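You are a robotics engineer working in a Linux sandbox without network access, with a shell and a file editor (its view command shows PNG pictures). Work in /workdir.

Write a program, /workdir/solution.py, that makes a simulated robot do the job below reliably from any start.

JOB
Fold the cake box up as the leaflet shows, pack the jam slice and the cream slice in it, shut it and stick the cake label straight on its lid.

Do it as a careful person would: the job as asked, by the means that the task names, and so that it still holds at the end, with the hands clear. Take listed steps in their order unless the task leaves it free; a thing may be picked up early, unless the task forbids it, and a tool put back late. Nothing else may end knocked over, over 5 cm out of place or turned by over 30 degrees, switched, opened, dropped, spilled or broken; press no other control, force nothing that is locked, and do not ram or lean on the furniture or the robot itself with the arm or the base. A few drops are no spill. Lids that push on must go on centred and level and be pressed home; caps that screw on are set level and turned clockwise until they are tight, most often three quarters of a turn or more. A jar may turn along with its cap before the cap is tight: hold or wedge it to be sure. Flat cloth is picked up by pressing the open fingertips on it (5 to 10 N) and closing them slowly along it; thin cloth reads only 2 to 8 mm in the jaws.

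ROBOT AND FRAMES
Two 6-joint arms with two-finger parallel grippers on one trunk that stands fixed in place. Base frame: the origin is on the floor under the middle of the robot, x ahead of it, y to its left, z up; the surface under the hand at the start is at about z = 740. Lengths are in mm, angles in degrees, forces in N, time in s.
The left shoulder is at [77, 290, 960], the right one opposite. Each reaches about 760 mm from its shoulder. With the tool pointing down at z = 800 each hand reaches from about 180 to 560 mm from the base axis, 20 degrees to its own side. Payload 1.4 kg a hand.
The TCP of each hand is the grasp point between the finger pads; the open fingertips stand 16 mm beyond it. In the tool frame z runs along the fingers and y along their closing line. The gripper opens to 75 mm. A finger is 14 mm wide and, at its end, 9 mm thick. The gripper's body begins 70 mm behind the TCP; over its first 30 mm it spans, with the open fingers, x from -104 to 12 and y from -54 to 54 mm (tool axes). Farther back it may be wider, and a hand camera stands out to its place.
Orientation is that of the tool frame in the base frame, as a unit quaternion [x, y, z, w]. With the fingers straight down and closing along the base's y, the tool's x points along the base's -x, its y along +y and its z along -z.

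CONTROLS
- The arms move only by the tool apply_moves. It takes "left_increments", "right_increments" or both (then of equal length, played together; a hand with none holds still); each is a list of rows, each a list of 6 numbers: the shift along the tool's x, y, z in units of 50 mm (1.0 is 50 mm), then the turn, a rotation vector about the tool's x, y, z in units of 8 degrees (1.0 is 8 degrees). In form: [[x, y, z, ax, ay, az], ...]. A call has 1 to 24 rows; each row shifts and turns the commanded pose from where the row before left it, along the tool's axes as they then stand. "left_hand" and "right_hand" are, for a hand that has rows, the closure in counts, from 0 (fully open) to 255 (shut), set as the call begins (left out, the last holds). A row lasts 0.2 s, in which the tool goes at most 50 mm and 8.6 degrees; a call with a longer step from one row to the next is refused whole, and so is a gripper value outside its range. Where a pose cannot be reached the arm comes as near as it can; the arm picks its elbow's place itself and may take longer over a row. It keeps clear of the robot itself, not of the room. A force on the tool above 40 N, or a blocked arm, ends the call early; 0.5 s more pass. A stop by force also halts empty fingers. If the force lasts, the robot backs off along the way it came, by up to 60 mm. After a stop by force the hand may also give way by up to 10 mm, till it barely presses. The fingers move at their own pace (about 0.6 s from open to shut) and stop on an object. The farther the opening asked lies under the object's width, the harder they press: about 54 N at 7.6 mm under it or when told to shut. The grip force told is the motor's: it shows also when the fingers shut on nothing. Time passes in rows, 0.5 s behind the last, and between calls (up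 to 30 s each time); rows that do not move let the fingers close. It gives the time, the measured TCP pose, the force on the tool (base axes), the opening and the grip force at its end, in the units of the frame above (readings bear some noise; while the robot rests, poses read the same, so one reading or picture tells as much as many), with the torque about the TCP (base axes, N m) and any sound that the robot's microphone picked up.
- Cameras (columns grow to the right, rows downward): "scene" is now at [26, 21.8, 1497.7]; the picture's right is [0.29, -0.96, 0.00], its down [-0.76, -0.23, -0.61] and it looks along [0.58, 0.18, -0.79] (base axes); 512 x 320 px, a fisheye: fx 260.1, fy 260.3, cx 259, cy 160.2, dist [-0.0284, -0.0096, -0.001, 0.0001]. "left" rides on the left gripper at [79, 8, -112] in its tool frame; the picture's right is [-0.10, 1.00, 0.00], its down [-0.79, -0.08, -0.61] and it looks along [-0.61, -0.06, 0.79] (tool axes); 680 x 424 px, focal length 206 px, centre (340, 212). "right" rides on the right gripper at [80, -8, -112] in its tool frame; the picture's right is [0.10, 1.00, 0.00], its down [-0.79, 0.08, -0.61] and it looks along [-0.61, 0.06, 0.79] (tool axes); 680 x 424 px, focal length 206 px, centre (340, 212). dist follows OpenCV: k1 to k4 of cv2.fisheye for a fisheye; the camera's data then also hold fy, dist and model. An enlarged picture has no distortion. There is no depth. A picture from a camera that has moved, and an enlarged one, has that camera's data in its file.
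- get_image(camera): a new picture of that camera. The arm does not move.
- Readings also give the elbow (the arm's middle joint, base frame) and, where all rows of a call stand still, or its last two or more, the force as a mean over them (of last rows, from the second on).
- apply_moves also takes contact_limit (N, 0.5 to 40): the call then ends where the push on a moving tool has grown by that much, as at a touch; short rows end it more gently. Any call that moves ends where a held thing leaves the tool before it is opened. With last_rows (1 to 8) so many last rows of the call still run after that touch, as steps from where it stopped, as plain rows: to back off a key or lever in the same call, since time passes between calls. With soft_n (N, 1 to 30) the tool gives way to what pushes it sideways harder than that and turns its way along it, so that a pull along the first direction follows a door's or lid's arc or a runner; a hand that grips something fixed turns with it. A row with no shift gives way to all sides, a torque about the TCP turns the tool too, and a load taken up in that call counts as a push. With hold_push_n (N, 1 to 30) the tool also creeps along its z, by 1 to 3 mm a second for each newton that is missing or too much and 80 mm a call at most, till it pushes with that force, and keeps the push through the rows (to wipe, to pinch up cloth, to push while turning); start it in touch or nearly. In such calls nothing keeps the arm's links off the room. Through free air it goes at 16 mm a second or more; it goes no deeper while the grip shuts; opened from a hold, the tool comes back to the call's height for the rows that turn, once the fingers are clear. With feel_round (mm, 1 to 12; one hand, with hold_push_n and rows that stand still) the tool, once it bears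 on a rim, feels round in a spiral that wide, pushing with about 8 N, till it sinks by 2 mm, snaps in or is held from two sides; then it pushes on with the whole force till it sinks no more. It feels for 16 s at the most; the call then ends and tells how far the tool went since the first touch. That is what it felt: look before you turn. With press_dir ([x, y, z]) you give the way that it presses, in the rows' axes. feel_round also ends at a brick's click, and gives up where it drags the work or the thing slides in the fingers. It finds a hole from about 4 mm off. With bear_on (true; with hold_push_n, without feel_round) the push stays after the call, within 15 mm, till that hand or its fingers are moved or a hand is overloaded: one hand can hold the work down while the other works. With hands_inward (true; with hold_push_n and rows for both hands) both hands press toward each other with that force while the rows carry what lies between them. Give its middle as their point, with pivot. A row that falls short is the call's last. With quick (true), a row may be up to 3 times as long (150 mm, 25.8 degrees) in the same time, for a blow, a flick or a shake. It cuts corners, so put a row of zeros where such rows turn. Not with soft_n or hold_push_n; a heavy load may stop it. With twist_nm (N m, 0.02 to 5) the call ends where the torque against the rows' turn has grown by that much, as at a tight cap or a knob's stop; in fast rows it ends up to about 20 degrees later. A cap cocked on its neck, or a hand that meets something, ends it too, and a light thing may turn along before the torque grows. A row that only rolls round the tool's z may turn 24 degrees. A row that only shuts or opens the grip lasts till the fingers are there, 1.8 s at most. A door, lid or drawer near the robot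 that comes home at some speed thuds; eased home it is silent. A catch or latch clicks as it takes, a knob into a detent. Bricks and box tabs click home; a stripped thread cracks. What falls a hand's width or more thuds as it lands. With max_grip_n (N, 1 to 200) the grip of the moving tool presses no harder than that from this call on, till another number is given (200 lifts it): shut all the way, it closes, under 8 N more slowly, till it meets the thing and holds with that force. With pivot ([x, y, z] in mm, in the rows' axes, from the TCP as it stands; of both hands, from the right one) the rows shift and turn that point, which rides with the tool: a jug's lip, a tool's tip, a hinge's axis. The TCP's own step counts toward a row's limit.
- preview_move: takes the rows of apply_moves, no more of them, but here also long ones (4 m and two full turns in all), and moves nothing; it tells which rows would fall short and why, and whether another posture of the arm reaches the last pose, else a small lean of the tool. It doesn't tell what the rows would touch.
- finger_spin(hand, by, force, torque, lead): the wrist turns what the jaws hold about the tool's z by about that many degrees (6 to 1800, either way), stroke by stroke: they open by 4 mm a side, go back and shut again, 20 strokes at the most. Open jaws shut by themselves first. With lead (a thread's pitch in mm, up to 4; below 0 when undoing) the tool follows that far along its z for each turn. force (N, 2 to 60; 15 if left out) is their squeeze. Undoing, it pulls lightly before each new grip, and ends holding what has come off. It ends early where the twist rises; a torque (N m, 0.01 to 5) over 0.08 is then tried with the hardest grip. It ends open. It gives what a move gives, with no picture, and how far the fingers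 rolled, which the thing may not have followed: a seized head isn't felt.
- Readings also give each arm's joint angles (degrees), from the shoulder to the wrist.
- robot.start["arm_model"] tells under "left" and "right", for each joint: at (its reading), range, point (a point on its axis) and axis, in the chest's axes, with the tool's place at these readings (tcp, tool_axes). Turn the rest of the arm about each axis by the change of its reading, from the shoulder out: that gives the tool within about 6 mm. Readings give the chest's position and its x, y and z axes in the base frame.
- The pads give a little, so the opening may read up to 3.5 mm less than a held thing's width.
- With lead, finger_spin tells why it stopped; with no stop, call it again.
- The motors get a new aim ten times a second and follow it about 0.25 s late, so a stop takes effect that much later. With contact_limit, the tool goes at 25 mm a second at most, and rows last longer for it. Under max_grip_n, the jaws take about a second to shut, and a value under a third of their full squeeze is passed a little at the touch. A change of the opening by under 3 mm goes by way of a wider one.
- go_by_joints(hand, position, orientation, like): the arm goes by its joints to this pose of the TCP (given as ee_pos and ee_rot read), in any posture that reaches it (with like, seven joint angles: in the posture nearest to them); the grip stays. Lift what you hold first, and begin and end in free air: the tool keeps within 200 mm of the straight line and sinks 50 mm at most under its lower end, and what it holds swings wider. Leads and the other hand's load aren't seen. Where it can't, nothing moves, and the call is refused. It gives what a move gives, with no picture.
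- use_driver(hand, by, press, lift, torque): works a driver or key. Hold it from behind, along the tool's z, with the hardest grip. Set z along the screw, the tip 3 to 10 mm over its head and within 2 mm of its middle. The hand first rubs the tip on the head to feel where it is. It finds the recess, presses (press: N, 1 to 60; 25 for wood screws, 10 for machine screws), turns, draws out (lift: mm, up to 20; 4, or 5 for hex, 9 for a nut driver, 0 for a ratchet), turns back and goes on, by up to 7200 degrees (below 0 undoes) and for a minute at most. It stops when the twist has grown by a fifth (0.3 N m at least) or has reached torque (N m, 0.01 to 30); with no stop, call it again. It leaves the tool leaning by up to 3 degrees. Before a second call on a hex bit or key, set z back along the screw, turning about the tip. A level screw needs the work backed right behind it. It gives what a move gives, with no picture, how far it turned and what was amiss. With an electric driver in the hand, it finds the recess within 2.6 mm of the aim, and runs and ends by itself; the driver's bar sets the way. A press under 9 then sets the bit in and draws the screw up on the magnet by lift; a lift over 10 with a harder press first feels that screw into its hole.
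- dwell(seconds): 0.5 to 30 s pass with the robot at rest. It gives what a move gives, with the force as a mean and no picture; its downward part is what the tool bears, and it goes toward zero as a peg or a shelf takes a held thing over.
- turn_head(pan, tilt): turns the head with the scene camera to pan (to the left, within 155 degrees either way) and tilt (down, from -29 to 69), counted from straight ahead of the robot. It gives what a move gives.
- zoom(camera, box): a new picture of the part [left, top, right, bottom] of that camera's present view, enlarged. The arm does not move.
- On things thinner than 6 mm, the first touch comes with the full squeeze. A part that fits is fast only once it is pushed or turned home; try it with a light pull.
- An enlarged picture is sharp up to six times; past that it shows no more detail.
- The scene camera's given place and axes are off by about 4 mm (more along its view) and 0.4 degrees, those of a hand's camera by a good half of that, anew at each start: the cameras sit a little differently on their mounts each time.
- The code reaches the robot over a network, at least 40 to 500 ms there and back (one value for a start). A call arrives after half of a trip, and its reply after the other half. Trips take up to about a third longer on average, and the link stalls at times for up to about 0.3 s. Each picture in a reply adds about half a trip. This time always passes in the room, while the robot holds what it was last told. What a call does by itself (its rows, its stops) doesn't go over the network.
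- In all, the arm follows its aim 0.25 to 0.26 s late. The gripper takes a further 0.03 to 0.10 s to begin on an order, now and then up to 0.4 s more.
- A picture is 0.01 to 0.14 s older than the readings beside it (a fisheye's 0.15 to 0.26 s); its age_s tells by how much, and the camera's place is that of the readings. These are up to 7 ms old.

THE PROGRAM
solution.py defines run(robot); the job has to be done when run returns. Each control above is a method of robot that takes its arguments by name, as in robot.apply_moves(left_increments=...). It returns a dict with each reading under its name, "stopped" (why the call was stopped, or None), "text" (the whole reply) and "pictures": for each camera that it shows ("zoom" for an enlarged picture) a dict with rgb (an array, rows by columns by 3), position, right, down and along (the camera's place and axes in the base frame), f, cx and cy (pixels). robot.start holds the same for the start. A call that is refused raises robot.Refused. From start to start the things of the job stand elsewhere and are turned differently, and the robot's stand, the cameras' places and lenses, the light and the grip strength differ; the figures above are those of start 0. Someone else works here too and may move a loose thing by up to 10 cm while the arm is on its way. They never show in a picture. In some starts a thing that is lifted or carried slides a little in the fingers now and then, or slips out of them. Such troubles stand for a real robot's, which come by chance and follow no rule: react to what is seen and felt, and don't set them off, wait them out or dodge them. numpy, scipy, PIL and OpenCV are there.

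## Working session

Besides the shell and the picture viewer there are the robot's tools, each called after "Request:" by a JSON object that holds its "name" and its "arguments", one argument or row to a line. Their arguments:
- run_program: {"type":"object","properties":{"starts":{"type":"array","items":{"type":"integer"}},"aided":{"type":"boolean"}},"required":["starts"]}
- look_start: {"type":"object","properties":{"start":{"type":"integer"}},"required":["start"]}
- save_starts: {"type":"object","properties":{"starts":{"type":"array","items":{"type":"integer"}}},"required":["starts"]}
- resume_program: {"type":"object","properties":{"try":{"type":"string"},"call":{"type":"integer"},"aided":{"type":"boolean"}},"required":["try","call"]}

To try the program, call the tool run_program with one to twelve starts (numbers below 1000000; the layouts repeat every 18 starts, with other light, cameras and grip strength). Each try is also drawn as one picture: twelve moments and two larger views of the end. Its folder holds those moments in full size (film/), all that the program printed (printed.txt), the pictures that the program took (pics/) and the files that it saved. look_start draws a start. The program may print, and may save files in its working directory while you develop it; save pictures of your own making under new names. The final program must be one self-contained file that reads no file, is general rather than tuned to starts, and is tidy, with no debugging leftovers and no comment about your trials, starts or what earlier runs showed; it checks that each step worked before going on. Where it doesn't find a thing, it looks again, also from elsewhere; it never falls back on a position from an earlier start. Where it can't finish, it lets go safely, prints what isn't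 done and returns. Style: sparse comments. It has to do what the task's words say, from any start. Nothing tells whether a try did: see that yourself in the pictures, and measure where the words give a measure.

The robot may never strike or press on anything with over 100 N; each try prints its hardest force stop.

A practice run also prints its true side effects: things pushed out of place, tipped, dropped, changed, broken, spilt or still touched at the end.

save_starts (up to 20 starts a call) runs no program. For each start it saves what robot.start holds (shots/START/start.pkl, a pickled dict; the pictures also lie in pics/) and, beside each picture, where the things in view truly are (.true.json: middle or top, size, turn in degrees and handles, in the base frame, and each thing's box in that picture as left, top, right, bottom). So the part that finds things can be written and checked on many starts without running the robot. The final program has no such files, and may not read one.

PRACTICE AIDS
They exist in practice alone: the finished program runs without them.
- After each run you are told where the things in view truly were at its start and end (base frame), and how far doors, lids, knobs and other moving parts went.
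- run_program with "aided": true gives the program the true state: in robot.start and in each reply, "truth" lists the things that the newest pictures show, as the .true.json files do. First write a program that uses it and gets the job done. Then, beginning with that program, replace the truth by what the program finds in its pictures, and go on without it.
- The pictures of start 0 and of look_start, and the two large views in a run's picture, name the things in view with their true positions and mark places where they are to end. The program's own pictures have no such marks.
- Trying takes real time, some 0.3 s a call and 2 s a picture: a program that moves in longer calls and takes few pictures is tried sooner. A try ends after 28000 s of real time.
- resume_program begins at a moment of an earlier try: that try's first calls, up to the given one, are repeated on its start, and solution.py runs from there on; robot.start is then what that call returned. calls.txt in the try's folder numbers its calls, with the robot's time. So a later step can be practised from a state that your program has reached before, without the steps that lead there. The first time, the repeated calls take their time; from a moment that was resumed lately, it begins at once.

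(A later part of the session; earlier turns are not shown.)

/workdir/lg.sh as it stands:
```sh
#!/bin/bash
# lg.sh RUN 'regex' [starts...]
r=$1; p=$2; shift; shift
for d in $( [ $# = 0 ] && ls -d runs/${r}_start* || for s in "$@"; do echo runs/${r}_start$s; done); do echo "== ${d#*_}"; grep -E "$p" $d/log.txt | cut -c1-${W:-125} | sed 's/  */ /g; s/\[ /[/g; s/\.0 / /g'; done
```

Request:
{"name": "run_program", "arguments": {
  "starts": [0,5,7,10,14,2],
  "aided": true
}}

```text
start 0: the program ran to its end; ended at 113 s after 73 calls; force stops 0; side effects: none; picture: runs/077_start0/film.png
truly, at the start (base frame, mm): cake box middle [426.0, -38.0, 741.0], turned -120.0 degrees; jam slice middle [343.0, 174.0, 753.0], turned -146.0 degrees; cake box inside top [430.0, -40.0, 742.0], turned -120.0 degrees; cream slice middle [386.0, 272.0, 753.0], turned -6.0 degrees; cake label middle [473.0, -425.0, 815.0], turned -106.0 degrees; cake box right wall top middle [357.0, -160.0, 741.0], turned to -0.0 degrees (shut 90.0, open 0.0); cake box right inner wall middle [343.0, -184.0, 741.0], turned to -0.0 degrees (shut 90.0, open 0.0); cake box right outer wall middle [371.0, -135.0, 741.0], turned to -0.0 degrees (shut 90.0, open 0.0); cake box right back ear middle [436.0, -162.0, 741.0], turned to 0.0 degrees (shut 90.0, open 0.0); cake box right front ear middle [314.0, -93.0, 741.0], turned to -0.0 degrees (shut 90.0, open 0.0); cake box left front ear middle [416.0, 86.0, 741.0], turned to -0.0 degrees (shut 90.0, open 0.0); cake box front wall middle [364.0, -2.0, 741.0], turned to 0.0 degrees (shut 90.0, open 0.0); cake box right lid wing middle [504.0, -193.0, 741.0], turned to 0.0 degrees (shut 90.0, open 0.0); cake box back wall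 middle [489.0, -73.0, 741.0], turned to -0.0 degrees (shut 90.0, open 0.0); cake box left outer wall middle [481.0, 60.0, 741.0], turned to -0.0 degrees (shut 90.0, open 0.0); cake box left wall top middle [495.0, 84.0, 741.0], turned to -0.0 degrees (shut 90.0, open 0.0)
truly, at the end (base frame, mm): cake box middle [425.0, -39.0, 741.0], turned -119.0 degrees; jam slice middle [422.0, 379.0, 753.0], turned -180.0 degrees; cake box inside top [429.0, -40.0, 742.0], turned -119.0 degrees; cream slice middle [511.0, 325.0, 753.0], turned 0.0 degrees; cake label middle [473.0, -425.0, 815.0], turned -106.0 degrees; cake box right inner wall middle [343.0, -185.0, 742.0], turned to 1.2 degrees (shut 90.0, open 0.0); cake box right wall top middle [356.0, -161.0, 741.0], turned to 1.2 degrees (shut 90.0, open 0.0); cake box right outer wall middle [370.0, -136.0, 741.0], turned to 0.0 degrees (shut 90.0, open 0.0); cake box right back ear middle [436.0, -163.0, 741.0], turned to 0.1 degrees (shut 90.0, open 0.0); cake box right front ear middle [314.0, -94.0, 741.0], turned to 0.1 degrees (shut 90.0, open 0.0); cake box right lid wing middle [503.0, -193.0, 741.0], turned to 0.2 degrees (shut 90.0, open 0.0); cake box left front ear middle [415.0, 86.0, 741.0], turned to -0.0 degrees (shut 90.0, open 0.0); label feeder middle [519.0, -438.0, 777.0], turned -106.0 degrees; cake box left inner wall middle [508.0, 108.0, 741.0], turned to -0.0 degrees (shut 90.0, open 0.0); cake box left wall top middle [494.0, 84.0, 741.0], turned to -0.0 degrees (shut 90.0, open 0.0); cake box back wall middle [488.0, -74.0, 741.0], turned to 0.0 degrees (shut 90.0, open 0.0)
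truly, parts that move: cake box right wall top turns from 90 (shut) to 0 (open) degrees: -0 at the start, -0 to 1.2 on the way, 1.2 at the end; cake box right inner wall turns from 90 (shut) to 0 (open) degrees: -0 at the start, -0 to 1.2 on the way, 1.2 at the end; cake box right outer wall turns from 90 (shut) to 0 (open) degrees: -0 at the start, -0 to -0 on the way, 0 at the end; cake box right back ear turns from 90 (shut) to 0 (open) degrees: 0 at the start, 0 to 0.1 on the way, 0.1 at the end; cake box right front ear turns from 90 (shut) to 0 (open) degrees: -0 at the start, -0 to 0.1 on the way, 0.1 at the end; cake box left front ear turns from 90 (shut) to 0 (open) degrees: -0 at the start, -0 to -0 on the way, -0 at the end; cake box front wall turns from 90 (shut) to 0 (open) degrees: 0 at the start, 0 to 0 on the way, 0 at the end; cake box right lid wing turns from 90 (shut) to 0 (open) degrees: 0 at the start, 0 to 0.2 on the way, 0.2 at the end
73 RuntimeError('rwt=1.2') main:664 prepare:658 need:527

start 5: the program ran to its end; ended at 104 s after 64 calls; force stops 0; side effects: none; picture: runs/077_start5/film.png
truly, at the start (base frame, mm): cake box middle [320.0, -40.0, 741.0], turned -117.0 degrees; jam slice middle [238.0, 159.0, 753.0], turned -88.0 degrees; cake box inside top [323.0, -42.0, 742.0], turned -117.0 degrees; cream slice middle [375.0, 386.0, 753.0], turned 69.0 degrees; cake label middle [353.0, -340.0, 815.0], turned -98.0 degrees; cake box left inner wall middle [397.0, 109.0, 741.0], turned to -0.0 degrees (shut 90.0, open 0.0); cake box left wall top middle [384.0, 85.0, 741.0], turned to -0.0 degrees (shut 90.0, open 0.0); cake box left front ear middle [305.0, 84.0, 741.0], turned to -0.0 degrees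 (shut 90.0, open 0.0); cake box left outer wall middle [371.0, 60.0, 741.0], turned to -0.0 degrees (shut 90.0, open 0.0); cake box right back ear middle [335.0, -164.0, 741.0], turned to 0.0 degrees (shut 90.0, open 0.0); cake box right outer wall middle [269.0, -139.0, 741.0], turned to -0.0 degrees (shut 90.0, open 0.0); cake box right wall top middle [256.0, -165.0, 741.0], turned to -0.0 degrees (shut 90.0, open 0.0); cake box left back ear middle [430.0, 20.0, 741.0], turned to 0.0 degrees (shut 90.0, open 0.0); cake box right inner wall middle [243.0, -189.0, 741.0], turned to -0.0 degrees (shut 90.0, open 0.0); cake box back wall middle [384.0, -73.0, 741.0], turned to -0.0 degrees (shut 90.0, open 0.0); cake box right lid wing middle [403.0, -192.0, 741.0], turned to 0.0 degrees (shut 90.0, open 0.0)
truly, at the end (base frame, mm): cake box middle [320.0, -40.0, 741.0], turned -117.0 degrees; jam slice middle [471.0, 331.0, 753.0], turned 0.0 degrees; cake box inside top [324.0, -42.0, 742.0], turned -117.0 degrees; cream slice middle [375.0, 386.0, 753.0], turned 69.0 degrees; cake label middle [353.0, -340.0, 815.0], turned -98.0 degrees; label feeder middle [401.0, -347.0, 777.0], turned -98.0 degrees; cake box right inner wall middle [243.0, -189.0, 741.0], turned to -0.0 degrees (shut 90.0, open 0.0); cake box right back ear middle [335.0, -164.0, 741.0], turned to 0.0 degrees (shut 90.0, open 0.0); cake box right wall top middle [256.0, -165.0, 741.0], turned to -0.0 degrees (shut 90.0, open 0.0); cake box right lid wing middle [404.0, -191.0, 741.0], turned to -0.0 degrees (shut 90.0, open 0.0); cake box right outer wall middle [269.0, -139.0, 741.0], turned to 0.0 degrees (shut 90.0, open 0.0); cake box left inner wall middle [397.0, 109.0, 742.0],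 turned to 1.1 degrees (shut 90.0, open 0.0); cake box left front ear middle [305.0, 84.0, 741.0], turned to 0.1 degrees (shut 90.0, open 0.0); cake box right front ear middle [210.0, -99.0, 741.0], turned to -0.0 degrees (shut 90.0, open 0.0); cake box left wall top middle [384.0, 85.0, 741.0], turned to 1.1 degrees (shut 90.0, open 0.0); cake box back wall middle [384.0, -73.0, 741.0], turned to 0.0 degrees (shut 90.0, open 0.0)
truly, parts that move: cake box left inner wall turns from 90 (shut) to 0 (open) degrees: -0 at the start, -0 to 1.1 on the way, 1.1 at the end; cake box left wall top turns from 90 (shut) to 0 (open) degrees: -0 at the start, -0 to 1.2 on the way, 1.1 at the end; cake box left front ear turns from 90 (shut) to 0 (open) degrees: -0 at the start, -0 to 0.1 on the way, 0.1 at the end; cake box left outer wall turns from 90 (shut) to 0 (open) degrees: -0 at the start, -0 to -0 on the way, -0 at the end; cake box right back ear turns from 90 (shut) to 0 (open) degrees: 0 at the start, 0 to 0 on the way, 0 at the end; cake box right outer wall turns from 90 (shut) to 0 (open) degrees: -0 at the start, -0 to -0 on the way, 0 at the end; cake box right wall top turns from 90 (shut) to 0 (open) degrees: -0 at the start, -0 to -0 on the way, -0 at the end; cake box left back ear turns from 90 (shut) to 0 (open) degrees: 0 at the start, 0 to 0 on the way, 0 at the end
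64 RuntimeError('lwt=1.1') main:664 prepare:658 need:527

start 7: the program ran to its end; ended at 115 s after 73 calls; force stops 0; side effects: none; picture: runs/077_start7/film.png
truly, at the start (base frame, mm): cake box middle [379.0, -127.0, 741.0], turned 55.0 degrees; jam slice middle [387.0, 147.0, 753.0], turned -86.0 degrees; cake box inside top [376.0, -125.0, 742.0], turned 55.0 degrees; cream slice middle [286.0, 151.0, 753.0], turned -1.0 degrees; cake label middle [322.0, -426.0, 815.0], turned -68.0 degrees; cake box left wall top middle [299.0, -242.0, 741.0], turned to -0.0 degrees (shut 90.0, open 0.0); cake box left inner wall middle [283.0, -264.0, 741.0], turned to 0.0 degrees (shut 90.0, open 0.0); cake box right lid wing middle [317.0, 35.0, 741.0], turned to 0.0 degrees (shut 90.0, open 0.0); cake box left outer wall middle [315.0, -219.0, 741.0], turned to -0.0 degrees (shut 90.0, open 0.0); cake box left front ear middle [378.0, -252.0, 741.0], turned to -0.0 degrees (shut 90.0, open 0.0); cake box tuck flap middle [207.0, -6.0, 741.0], turned to -0.0 degrees (shut 90.0, open 0.0); cake box lid middle [262.0, -45.0, 741.0], turned to -0.0 degrees (shut 90.0, open 0.0); cake box left back ear middle [263.0, -171.0, 741.0], turned to 0.0 degrees (shut 90.0, open 0.0); cake box right back ear middle [381.0, -2.0, 741.0], turned to 0.0 degrees (shut 90.0, open 0.0); label feeder middle [367.0, -408.0, 777.0], turned -68.0 degrees; cake box back wall middle [320.0, -86.0, 741.0], turned to -0.0 degrees (shut 90.0, open 0.0)
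truly, at the end (base frame, mm): cake box middle [380.0, -127.0, 741.0], turned 55.0 degrees; jam slice middle [504.0, 335.0, 753.0], turned 0.0 degrees; cake box inside top [376.0, -125.0, 742.0], turned 55.0 degrees; cream slice middle [398.0, 359.0, 753.0], turned 0.0 degrees; cake label middle [322.0, -426.0, 815.0], turned -68.0 degrees; cake box left inner wall middle [283.0, -265.0, 741.0], turned to -0.0 degrees (shut 90.0, open 0.0); cake box left wall top middle [299.0, -242.0, 741.0], turned to -0.0 degrees (shut 90.0, open 0.0); cake box left outer wall middle [315.0, -219.0, 741.0], turned to 0.0 degrees (shut 90.0, open 0.0); cake box left front ear middle [378.0, -252.0, 741.0], turned to -0.0 degrees (shut 90.0, open 0.0); label feeder middle [367.0, -408.0, 777.0], turned -68.0 degrees; cake box left back ear middle [263.0, -171.0, 741.0], turned to -0.0 degrees (shut 90.0, open 0.0); cake box front wall middle [438.0, -168.0, 741.0], turned to 0.0 degrees (shut 90.0, open 0.0); cake box left lid wing middle [207.0, -124.0, 741.0], turned to -0.0 degrees (shut 90.0, open 0.0); cake box back wall middle [321.0, -86.0, 741.0], turned to 0.0 degrees (shut 90.0, open 0.0); cake box lid middle [263.0, -45.0, 741.0], turned to -0.0 degrees (shut 90.0, open 0.0); cake box right lid wing middle [317.0, 35.0, 741.0], turned to 0.0 degrees (shut 90.0, open 0.0)
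truly, parts that move: cake box left wall top turns from 90 (shut) to 0 (open) degrees: -0 at the start, -0 to -0 on the way, -0 at the end; cake box left inner wall turns from 90 (shut) to 0 (open) degrees: 0 at the start, 0 to 0 on the way, -0 at the end; cake box right lid wing turns from 90 (shut) to 0 (open) degrees: 0 at the start, 0 to 0 on the way, 0 at the end; cake box left outer wall turns from 90 (shut) to 0 (open) degrees: -0 at the start, -0 to -0 on the way, 0 at the end; cake box left front ear turns from 90 (shut) to 0 (open) degrees: -0 at the start, -0 to -0 on the way, -0 at the end; cake box tuck flap turns from 90 (shut) to 0 (open) degrees: -0 at the start, -0 to -0 on the way, -0 at the end; cake box lid turns from 90 (shut) to 0 (open) degrees: -0 at the start, -0 to -0 on the way, -0 at the end; cake box left back ear turns from 90 (shut) to 0 (open) degrees: 0 at the start, 0 to 0 on the way, -0 at the end
73 RuntimeError('rwt=0.201') main:664 prepare:658 need:527

start 10: the program ran to its end; ended at 109 s after 73 calls; force stops 0; side effects: none; picture: runs/077_start10/film.png
truly, at the start (base frame, mm): cake box middle [427.0, -31.0, 741.0], turned -57.0 degrees; jam slice middle [444.0, 286.0, 753.0], turned -169.0 degrees; cake box inside top [430.0, -29.0, 742.0], turned -57.0 degrees; cream slice middle [578.0, 171.0, 755.0], turned -43.0 degrees; cake label middle [336.0, -307.0, 815.0], turned -120.0 degrees; cake box right front ear middle [424.0, -156.0, 741.0], turned to -0.0 degrees (shut 90.0, open 0.0); cake box front wall middle [367.0, -70.0, 741.0], turned to -0.0 degrees (shut 90.0, open 0.0); label feeder middle [378.0, -331.0, 777.0], turned -120.0 degrees; cake box right outer wall middle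 [488.0, -125.0, 741.0], turned to -0.0 degrees (shut 90.0, open 0.0); cake box right wall top middle [503.0, -149.0, 741.0], turned to -0.0 degrees (shut 90.0, open 0.0); cake box right inner wall middle [518.0, -172.0, 741.0], turned to -0.0 degrees (shut 90.0, open 0.0); cake box left front ear middle [312.0, 17.0, 741.0], turned to -0.0 degrees (shut 90.0, open 0.0); cake box right back ear middle [542.0, -80.0, 741.0], turned to 0.0 degrees (shut 90.0, open 0.0); cake box back wall middle [488.0, 8.0, 741.0], turned to -0.0 degrees (shut 90.0, open 0.0); cake box left outer wall middle [366.0, 63.0, 741.0], turned to 0.0 degrees (shut 90.0, open 0.0); cake box left wall top middle [351.0, 87.0, 741.0], turned to -0.0 degrees (shut 90.0, open 0.0)
truly, at the end (base frame, mm): cake box middle [427.0, -31.0, 741.0], turned -57.0 degrees; jam slice middle [400.0, 382.0, 753.0], turned -179.0 degrees; cake box inside top [430.0, -29.0, 742.0], turned -57.0 degrees; cream slice middle [495.0, 339.0, 753.0], turned 1.0 degrees; cake label middle [336.0, -307.0, 815.0], turned -120.0 degrees; label feeder middle [378.0, -331.0, 777.0], turned -120.0 degrees; cake box left inner wall middle [336.0, 110.0, 742.0], turned to 1.0 degrees (shut 90.0, open 0.0); cake box right front ear middle [423.0, -156.0, 741.0], turned to -0.0 degrees (shut 90.0, open 0.0); cake box left wall top middle [351.0, 87.0, 741.0], turned to 1.1 degrees (shut 90.0, open 0.0); cake box front wall middle [366.0, -70.0, 741.0], turned to 0.0 degrees (shut 90.0, open 0.0); cake box left outer wall middle [366.0, 63.0, 741.0], turned to 0.0 degrees (shut 90.0, open 0.0); cake box left back ear middle [430.0, 93.0, 741.0], turned to 0.0 degrees (shut 90.0, open 0.0); cake box right wall top middle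 [502.0, -149.0, 741.0], turned to -0.0 degrees (shut 90.0, open 0.0); cake box right inner wall middle [517.0, -173.0, 741.0], turned to -0.0 degrees (shut 90.0, open 0.0); cake box right outer wall middle [487.0, -125.0, 741.0], turned to 0.0 degrees (shut 90.0, open 0.0); cake box left lid wing middle [496.0, 128.0, 741.0], turned to 0.0 degrees (shut 90.0, open 0.0)
truly, parts that move: cake box right front ear turns from 90 (shut) to 0 (open) degrees: -0 at the start, -0 to -0 on the way, -0 at the end; cake box front wall turns from 90 (shut) to 0 (open) degrees: -0 at the start, -0 to -0 on the way, 0 at the end; cake box right outer wall turns from 90 (shut) to 0 (open) degrees: -0 at the start, -0 to -0 on the way, 0 at the end; cake box right wall top turns from 90 (shut) to 0 (open) degrees: -0 at the start, -0 to -0 on the way, -0 at the end; cake box right inner wall turns from 90 (shut) to 0 (open) degrees: -0 at the start, -0 to -0 on the way, -0 at the end; cake box left front ear turns from 90 (shut) to 0 (open) degrees: -0 at the start, -0 to 0.1 on the way, 0.1 at the end; cake box right back ear turns from 90 (shut) to 0 (open) degrees: 0 at the start, 0 to 0 on the way, -0 at the end; cake box back wall turns from 90 (shut) to 0 (open) degrees: -0 at the start, -0 to -0 on the way, 0 at the end
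73 RuntimeError('lwt=1.1') main:664 prepare:658 need:527

start 14: the program ran to its end; ended at 126 s after 73 calls; force stops 0; side effects: none; picture: runs/077_start14/film.png
truly, at the start (base frame, mm): cake box middle [442.0, 21.0, 741.0], turned -96.0 degrees; jam slice middle [642.0, 169.0, 753.0], turned 116.0 degrees; cake box inside top [446.0, 21.0, 742.0], turned -96.0 degrees; cream slice middle [507.0, 240.0, 755.0], turned -115.0 degrees; cake label middle [553.0, -289.0, 815.0], turned -89.0 degrees; cake box right front ear middle [362.0, -74.0, 741.0], turned to -0.0 degrees (shut 90.0, open 0.0); cake box left front ear middle [383.0, 131.0, 741.0], turned to -0.0 degrees (shut 90.0, open 0.0); cake box left wall top middle [456.0, 161.0, 741.0], turned to -0.0 degrees (shut 90.0, open 0.0); cake box left inner wall middle [459.0, 188.0, 741.0], turned to -0.0 degrees (shut 90.0, open 0.0); cake box left outer wall middle [454.0, 133.0, 741.0], turned to -0.0 degrees (shut 90.0, open 0.0); cake box right outer wall middle [430.0, -90.0, 741.0], turned to -0.0 degrees (shut 90.0, open 0.0); cake box right wall top middle [428.0, -118.0, 741.0], turned to -0.0 degrees (shut 90.0, open 0.0); cake box right inner wall middle [425.0, -146.0, 741.0], turned to -0.0 degrees (shut 90.0, open 0.0); cake box front wall middle [371.0, 29.0, 741.0], turned to -0.0 degrees (shut 90.0, open 0.0); cake box left back ear middle [522.0, 116.0, 741.0], turned to 0.0 degrees (shut 90.0, open 0.0); cake box right back ear middle [501.0, -89.0, 741.0], turned to 0.0 degrees (shut 90.0, open 0.0)
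truly, at the end (base frame, mm): cake box middle [442.0, 22.0, 741.0], turned -96.0 degrees; jam slice middle [477.0, 385.0, 753.0], turned 180.0 degrees; cake box inside top [446.0, 21.0, 742.0], turned -96.0 degrees; cream slice middle [371.0, 371.0, 753.0], turned 0.0 degrees; cake label middle [553.0, -289.0, 815.0], turned -89.0 degrees; cake box left front ear middle [383.0, 131.0, 741.0], turned to 0.1 degrees (shut 90.0, open 0.0); cake box left inner wall middle [459.0, 189.0, 742.0], turned to 1.2 degrees (shut 90.0, open 0.0); cake box right inner wall middle [425.0, -146.0, 741.0], turned to -0.0 degrees (shut 90.0, open 0.0); cake box left wall top middle [456.0, 161.0, 741.0], turned to 1.2 degrees (shut 90.0, open 0.0); cake box right wall top middle [428.0, -118.0, 741.0], turned to -0.0 degrees (shut 90.0, open 0.0); cake box left outer wall middle [453.0, 133.0, 741.0], turned to -0.0 degrees (shut 90.0, open 0.0); cake box right front ear middle [362.0, -74.0, 741.0], turned to -0.0 degrees (shut 90.0, open 0.0); cake box right outer wall middle [431.0, -90.0, 741.0], turned to 0.0 degrees (shut 90.0, open 0.0); cake box front wall middle [371.0, 29.0, 741.0], turned to 0.0 degrees (shut 90.0, open 0.0); cake box left back ear middle [522.0, 117.0, 741.0], turned to 0.0 degrees (shut 90.0, open 0.0); cake box right back ear middle [501.0, -88.0, 741.0], turned to -0.0 degrees (shut 90.0, open 0.0)
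truly, parts that move: cake box right front ear turns from 90 (shut) to 0 (open) degrees: -0 at the start, -0 to -0 on the way, -0 at the end; cake box left front ear turns from 90 (shut) to 0 (open) degrees: -0 at the start, -0 to 0.1 on the way, 0.1 at the end; cake box left wall top turns from 90 (shut) to 0 (open) degrees: -0 at the start, -0 to 1.2 on the way, 1.2 at the end; cake box left inner wall turns from 90 (shut) to 0 (open) degrees: -0 at the start, -0 to 1.2 on the way, 1.2 at the end; cake box left outer wall turns from 90 (shut) to 0 (open) degrees: -0 at the start, -0 to -0 on the way, -0 at the end; cake box right outer wall turns from 90 (shut) to 0 (open) degrees: -0 at the start, -0 to -0 on the way, 0 at the end; cake box right wall top turns from 90 (shut) to 0 (open) degrees: -0 at the start, -0 to -0 on the way, -0 at the end; cake box right inner wall turns from 90 (shut) to 0 (open) degrees: -0 at the start, -0 to -0 on the way, -0 at the end
73 RuntimeError('lwt=1.2') main:664 prepare:658 need:527

start 2: the program ran to its end; ended at 115 s after 72 calls; force stops 0; side effects: none; picture: runs/077_start2/film.png
truly, at the start (base frame, mm): cake box middle [313.0, -47.0, 741.0], turned -83.0 degrees; jam slice middle [420.0, 278.0, 753.0], turned -59.0 degrees; cake box inside top [317.0, -47.0, 742.0], turned -83.0 degrees; cream slice middle [436.0, 150.0, 753.0], turned 60.0 degrees; cake label middle [436.0, -386.0, 815.0], turned -119.0 degrees; cake box left inner wall middle [293.0, 120.0, 741.0], turned to -0.0 degrees (shut 90.0, open 0.0); cake box left wall top middle [297.0, 92.0, 741.0], turned to -0.0 degrees (shut 90.0, open 0.0); cake box left outer wall middle [300.0, 64.0, 741.0], turned to -0.0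 degrees (shut 90.0, open 0.0); cake box left back ear middle [371.0, 64.0, 741.0], turned to 0.0 degrees (shut 90.0, open 0.0); cake box left front ear middle [231.0, 47.0, 741.0], turned to -0.0 degrees (shut 90.0, open 0.0); cake box right outer wall middle [327.0, -158.0, 741.0], turned to -0.0 degrees (shut 90.0, open 0.0); cake box left lid wing middle [445.0, 66.0, 741.0], turned to 0.0 degrees (shut 90.0, open 0.0); cake box right front ear middle [256.0, -158.0, 741.0], turned to -0.0 degrees (shut 90.0, open 0.0); cake box right wall top middle [330.0, -186.0, 741.0], turned to -0.0 degrees (shut 90.0, open 0.0); cake box right back ear middle [395.0, -141.0, 741.0], turned to 0.0 degrees (shut 90.0, open 0.0); cake box front wall middle [242.0, -56.0, 741.0], turned to 0.0 degrees (shut 90.0, open 0.0)
truly, at the end (base frame, mm): cake box middle [313.0, -47.0, 741.0], turned -83.0 degrees; jam slice middle [398.0, 329.0, 753.0], turned 0.0 degrees; cake box inside top [317.0, -46.0, 742.0], turned -83.0 degrees; cream slice middle [506.0, 328.0, 753.0], turned 180.0 degrees; cake label middle [436.0, -386.0, 815.0], turned -119.0 degrees; cake box right inner wall middle [333.0, -213.0, 741.0], turned to -0.0 degrees (shut 90.0, open 0.0); cake box right wall top middle [330.0, -186.0, 741.0], turned to -0.0 degrees (shut 90.0, open 0.0); cake box right outer wall middle [327.0, -158.0, 741.0], turned to 0.0 degrees (shut 90.0, open 0.0); cake box right front ear middle [256.0, -157.0, 741.0], turned to -0.0 degrees (shut 90.0, open 0.0); cake box left inner wall middle [293.0, 120.0, 742.0], turned to 1.0 degrees (shut 90.0, open 0.0); cake box right back ear middle [395.0, -141.0, 741.0], turned to 0.0 degrees (shut 90.0, open 0.0); cake box left wall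 top middle [297.0, 93.0, 741.0], turned to 1.1 degrees (shut 90.0, open 0.0); label feeder middle [478.0, -409.0, 777.0], turned -119.0 degrees; cake box left outer wall middle [300.0, 65.0, 741.0], turned to -0.0 degrees (shut 90.0, open 0.0); cake box right lid wing middle [468.0, -125.0, 741.0], turned to -0.0 degrees (shut 90.0, open 0.0); cake box left back ear middle [371.0, 64.0, 741.0], turned to 0.0 degrees (shut 90.0, open 0.0)
truly, parts that move: cake box left inner wall turns from 90 (shut) to 0 (open) degrees: -0 at the start, -0 to 1.1 on the way, 1 at the end; cake box left wall top turns from 90 (shut) to 0 (open) degrees: -0 at the start, -0 to 1.1 on the way, 1.1 at the end; cake box left outer wall turns from 90 (shut) to 0 (open) degrees: -0 at the start, -0 to -0 on the way, -0 at the end; cake box left back ear turns from 90 (shut) to 0 (open) degrees: 0 at the start, 0 to 0 on the way, 0 at the end; cake box left front ear turns from 90 (shut) to 0 (open) degrees: -0 at the start, -0 to 0.1 on the way, 0.1 at the end; cake box right outer wall turns from 90 (shut) to 0 (open) degrees: -0 at the start, -0 to -0 on the way, 0 at the end; cake box left lid wing turns from 90 (shut) to 0 (open) degrees: 0 at the start, 0 to 0 on the way, 0 at the end; cake box right front ear turns from 90 (shut) to 0 (open) degrees: -0 at the start, -0 to -0 on the way, -0 at the end
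72 RuntimeError('lwt=1.1') main:664 prepare:658 need:527
```

```bash
cd /workdir; ./lg.sh 077 ' (lift|pad|44|85|129|155|flap) [lr]ow=|^Runt'
```

```text
== start0
61 95 lift row=0 rwt=1 riw=1 | 426 -39 -119 [163 -5 24] [3 -5 1]
62 97 pad row=0 rwt=1 riw=1 | 426 -39 -119 [173 -16 28] [0 3 -3]
63 99 44 row=0 rwt=1 riw=1 | 426 -39 -119 [146 -15 19] [-3 0 -4]
64 100 85 row=0 rwt=1 riw=1 | 426 -39 -119 [132 -15 30] [0 -1 4]
65 102 129 row=0 rwt=1 riw=1 | 426 -39 -119 [118 -15 22] [-1 -1 0]
67 105 155 row=0 rwt=1 riw=1 | 426 -39 -119 [115 -17 11] [-3 1 -4]
69 109 flap row=0 rwt=1 riw=1 | 425 -39 -119 [178 -18 80] [-1 0 2]
RuntimeError: rwt=1.2
== start10
61 92 lift low=0 lwt=1 liw=1 | 427 -31 -57 [-156 -8 28] [-3 0 1]
62 94 pad low=0 lwt=1 liw=1 | 427 -31 -57 [-173 -16 29] [0 -1 -5]
63 96 44 low=0 lwt=1 liw=1 | 427 -31 -57 [-142 -13 23] [1 -1 -5]
64 97 85 low=0 lwt=1 liw=1 | 427 -31 -57 [-127 -14 36] [0 0 2]
65 99 129 low=0 lwt=1 liw=1 | 427 -31 -57 [-115 -14 29] [2 0 -10]
67 101 155 low=0 lwt=1 liw=1 | 427 -31 -57 [-116 -17 9] [4 2 -4]
69 105 flap low=0 lwt=1 liw=1 | 427 -31 -57 [-175 -21 78] [-1 1 4]
RuntimeError: lwt=1.1
== start14
61 107 lift low=0 lwt=1 liw=1 | 442 21 -96 [-164 -23 14] [-1 -1 2]
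62 109 pad low=0 lwt=1 liw=1 | 442 21 -96 [-172 -20 26] [-4 10 -1]
63 111 44 low=0 lwt=1 liw=1 | 442 21 -96 [-143 -20 19] [1 1 -1]
64 112 85 low=0 lwt=1 liw=1 | 442 21 -96 [-130 -20 29] [-1 2 1]
65 114 129 low=0 lwt=1 liw=1 | 442 21 -96 [-115 -22 23] [-2 8 -3]
67 117 155 low=0 lwt=1 liw=1 | 442 21 -96 [-110 -23 10] [2 -4 -4]
69 121 flap low=0 lwt=1 liw=1 | 442 22 -96 [-177 -18 79] [1 1 1]
RuntimeError: lwt=1.2
== start2
60 98 lift low=0 lwt=1 liw=1 | 313 -47 -83 [-166 -9 22] [-1 -2 1]
61 100 pad low=0 lwt=1 liw=1 | 313 -47 -83 [-174 -18 29] [0 0 -4]
62 102 44 low=0 lwt=1 liw=1 | 313 -47 -83 [-146 -18 20] [2 -1 -5]
63 103 85 low=0 lwt=1 liw=1 | 313 -47 -83 [-133 -18 31] [2 -1 0]
64 105 129 low=0 lwt=1 liw=1 | 313 -47 -83 [-119 -15 24] [3 -3 -4]
66 107 155 low=0 lwt=1 liw=1 | 313 -47 -83 [-116 -18 9] [2 -2 -2]
68 111 flap low=0 lwt=1 liw=1 | 313 -47 -83 [-176 -19 81] [0 -2 1]
RuntimeError: lwt=1.1
== start5
52 86 lift low=0 lwt=1 liw=1 | 320 -40 -117 [-164 -21 18] [-1 0 -1]
53 88 pad low=0 lwt=1 liw=1 | 320 -40 -117 [-169 -19 27] [-3 4 -1]
54 89 44 low=0 lwt=1 liw=1 | 320 -40 -117 [-141 -20 18] [2 -3 0]
55 90 85 low=0 lwt=1 liw=1 | 320 -40 -117 [-129 -22 30] [3 -6 2]
56 92 129 low=0 lwt=1 liw=1 | 320 -40 -117 [-113 -21 22] [-2 4 -1]
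58 95 155 low=0 lwt=1 liw=1 | 320 -40 -117 [-110 -21 11] [3 -4 -4]
60 99 flap low=0 lwt=1 liw=1 | 320 -40 -117 [-179 -19 78] [3 -10 0]
RuntimeError: lwt=1.1
== start7
61 96 lift row=0 rwt=0 riw=-0 | 379 -127 55 [158 24 10] [0 9 1]
62 98 pad row=0 rwt=0 riw=-0 | 379 -127 55 [170 18 28] [20 -41 -1]
63 100 44 row=0 rwt=0 riw=-0 | 379 -127 55 [141 19 20] [19 -42 -3]
64 101 85 row=0 rwt=0 riw=-0 | 379 -127 55 [128 19 30] [8 -17 1]
65 103 129 row=0 rwt=0 riw=-0 | 379 -127 55 [114 21 21] [2 -6 -1]
67 106 155 row=0 rwt=0 riw=-0 | 379 -127 55 [105 22 11] [4 -17 -5]
69 111 flap row=0 rwt=0 riw=-0 | 380 -127 55 [177 18 78] [1 -7 2]
RuntimeError: rwt=0.201
```

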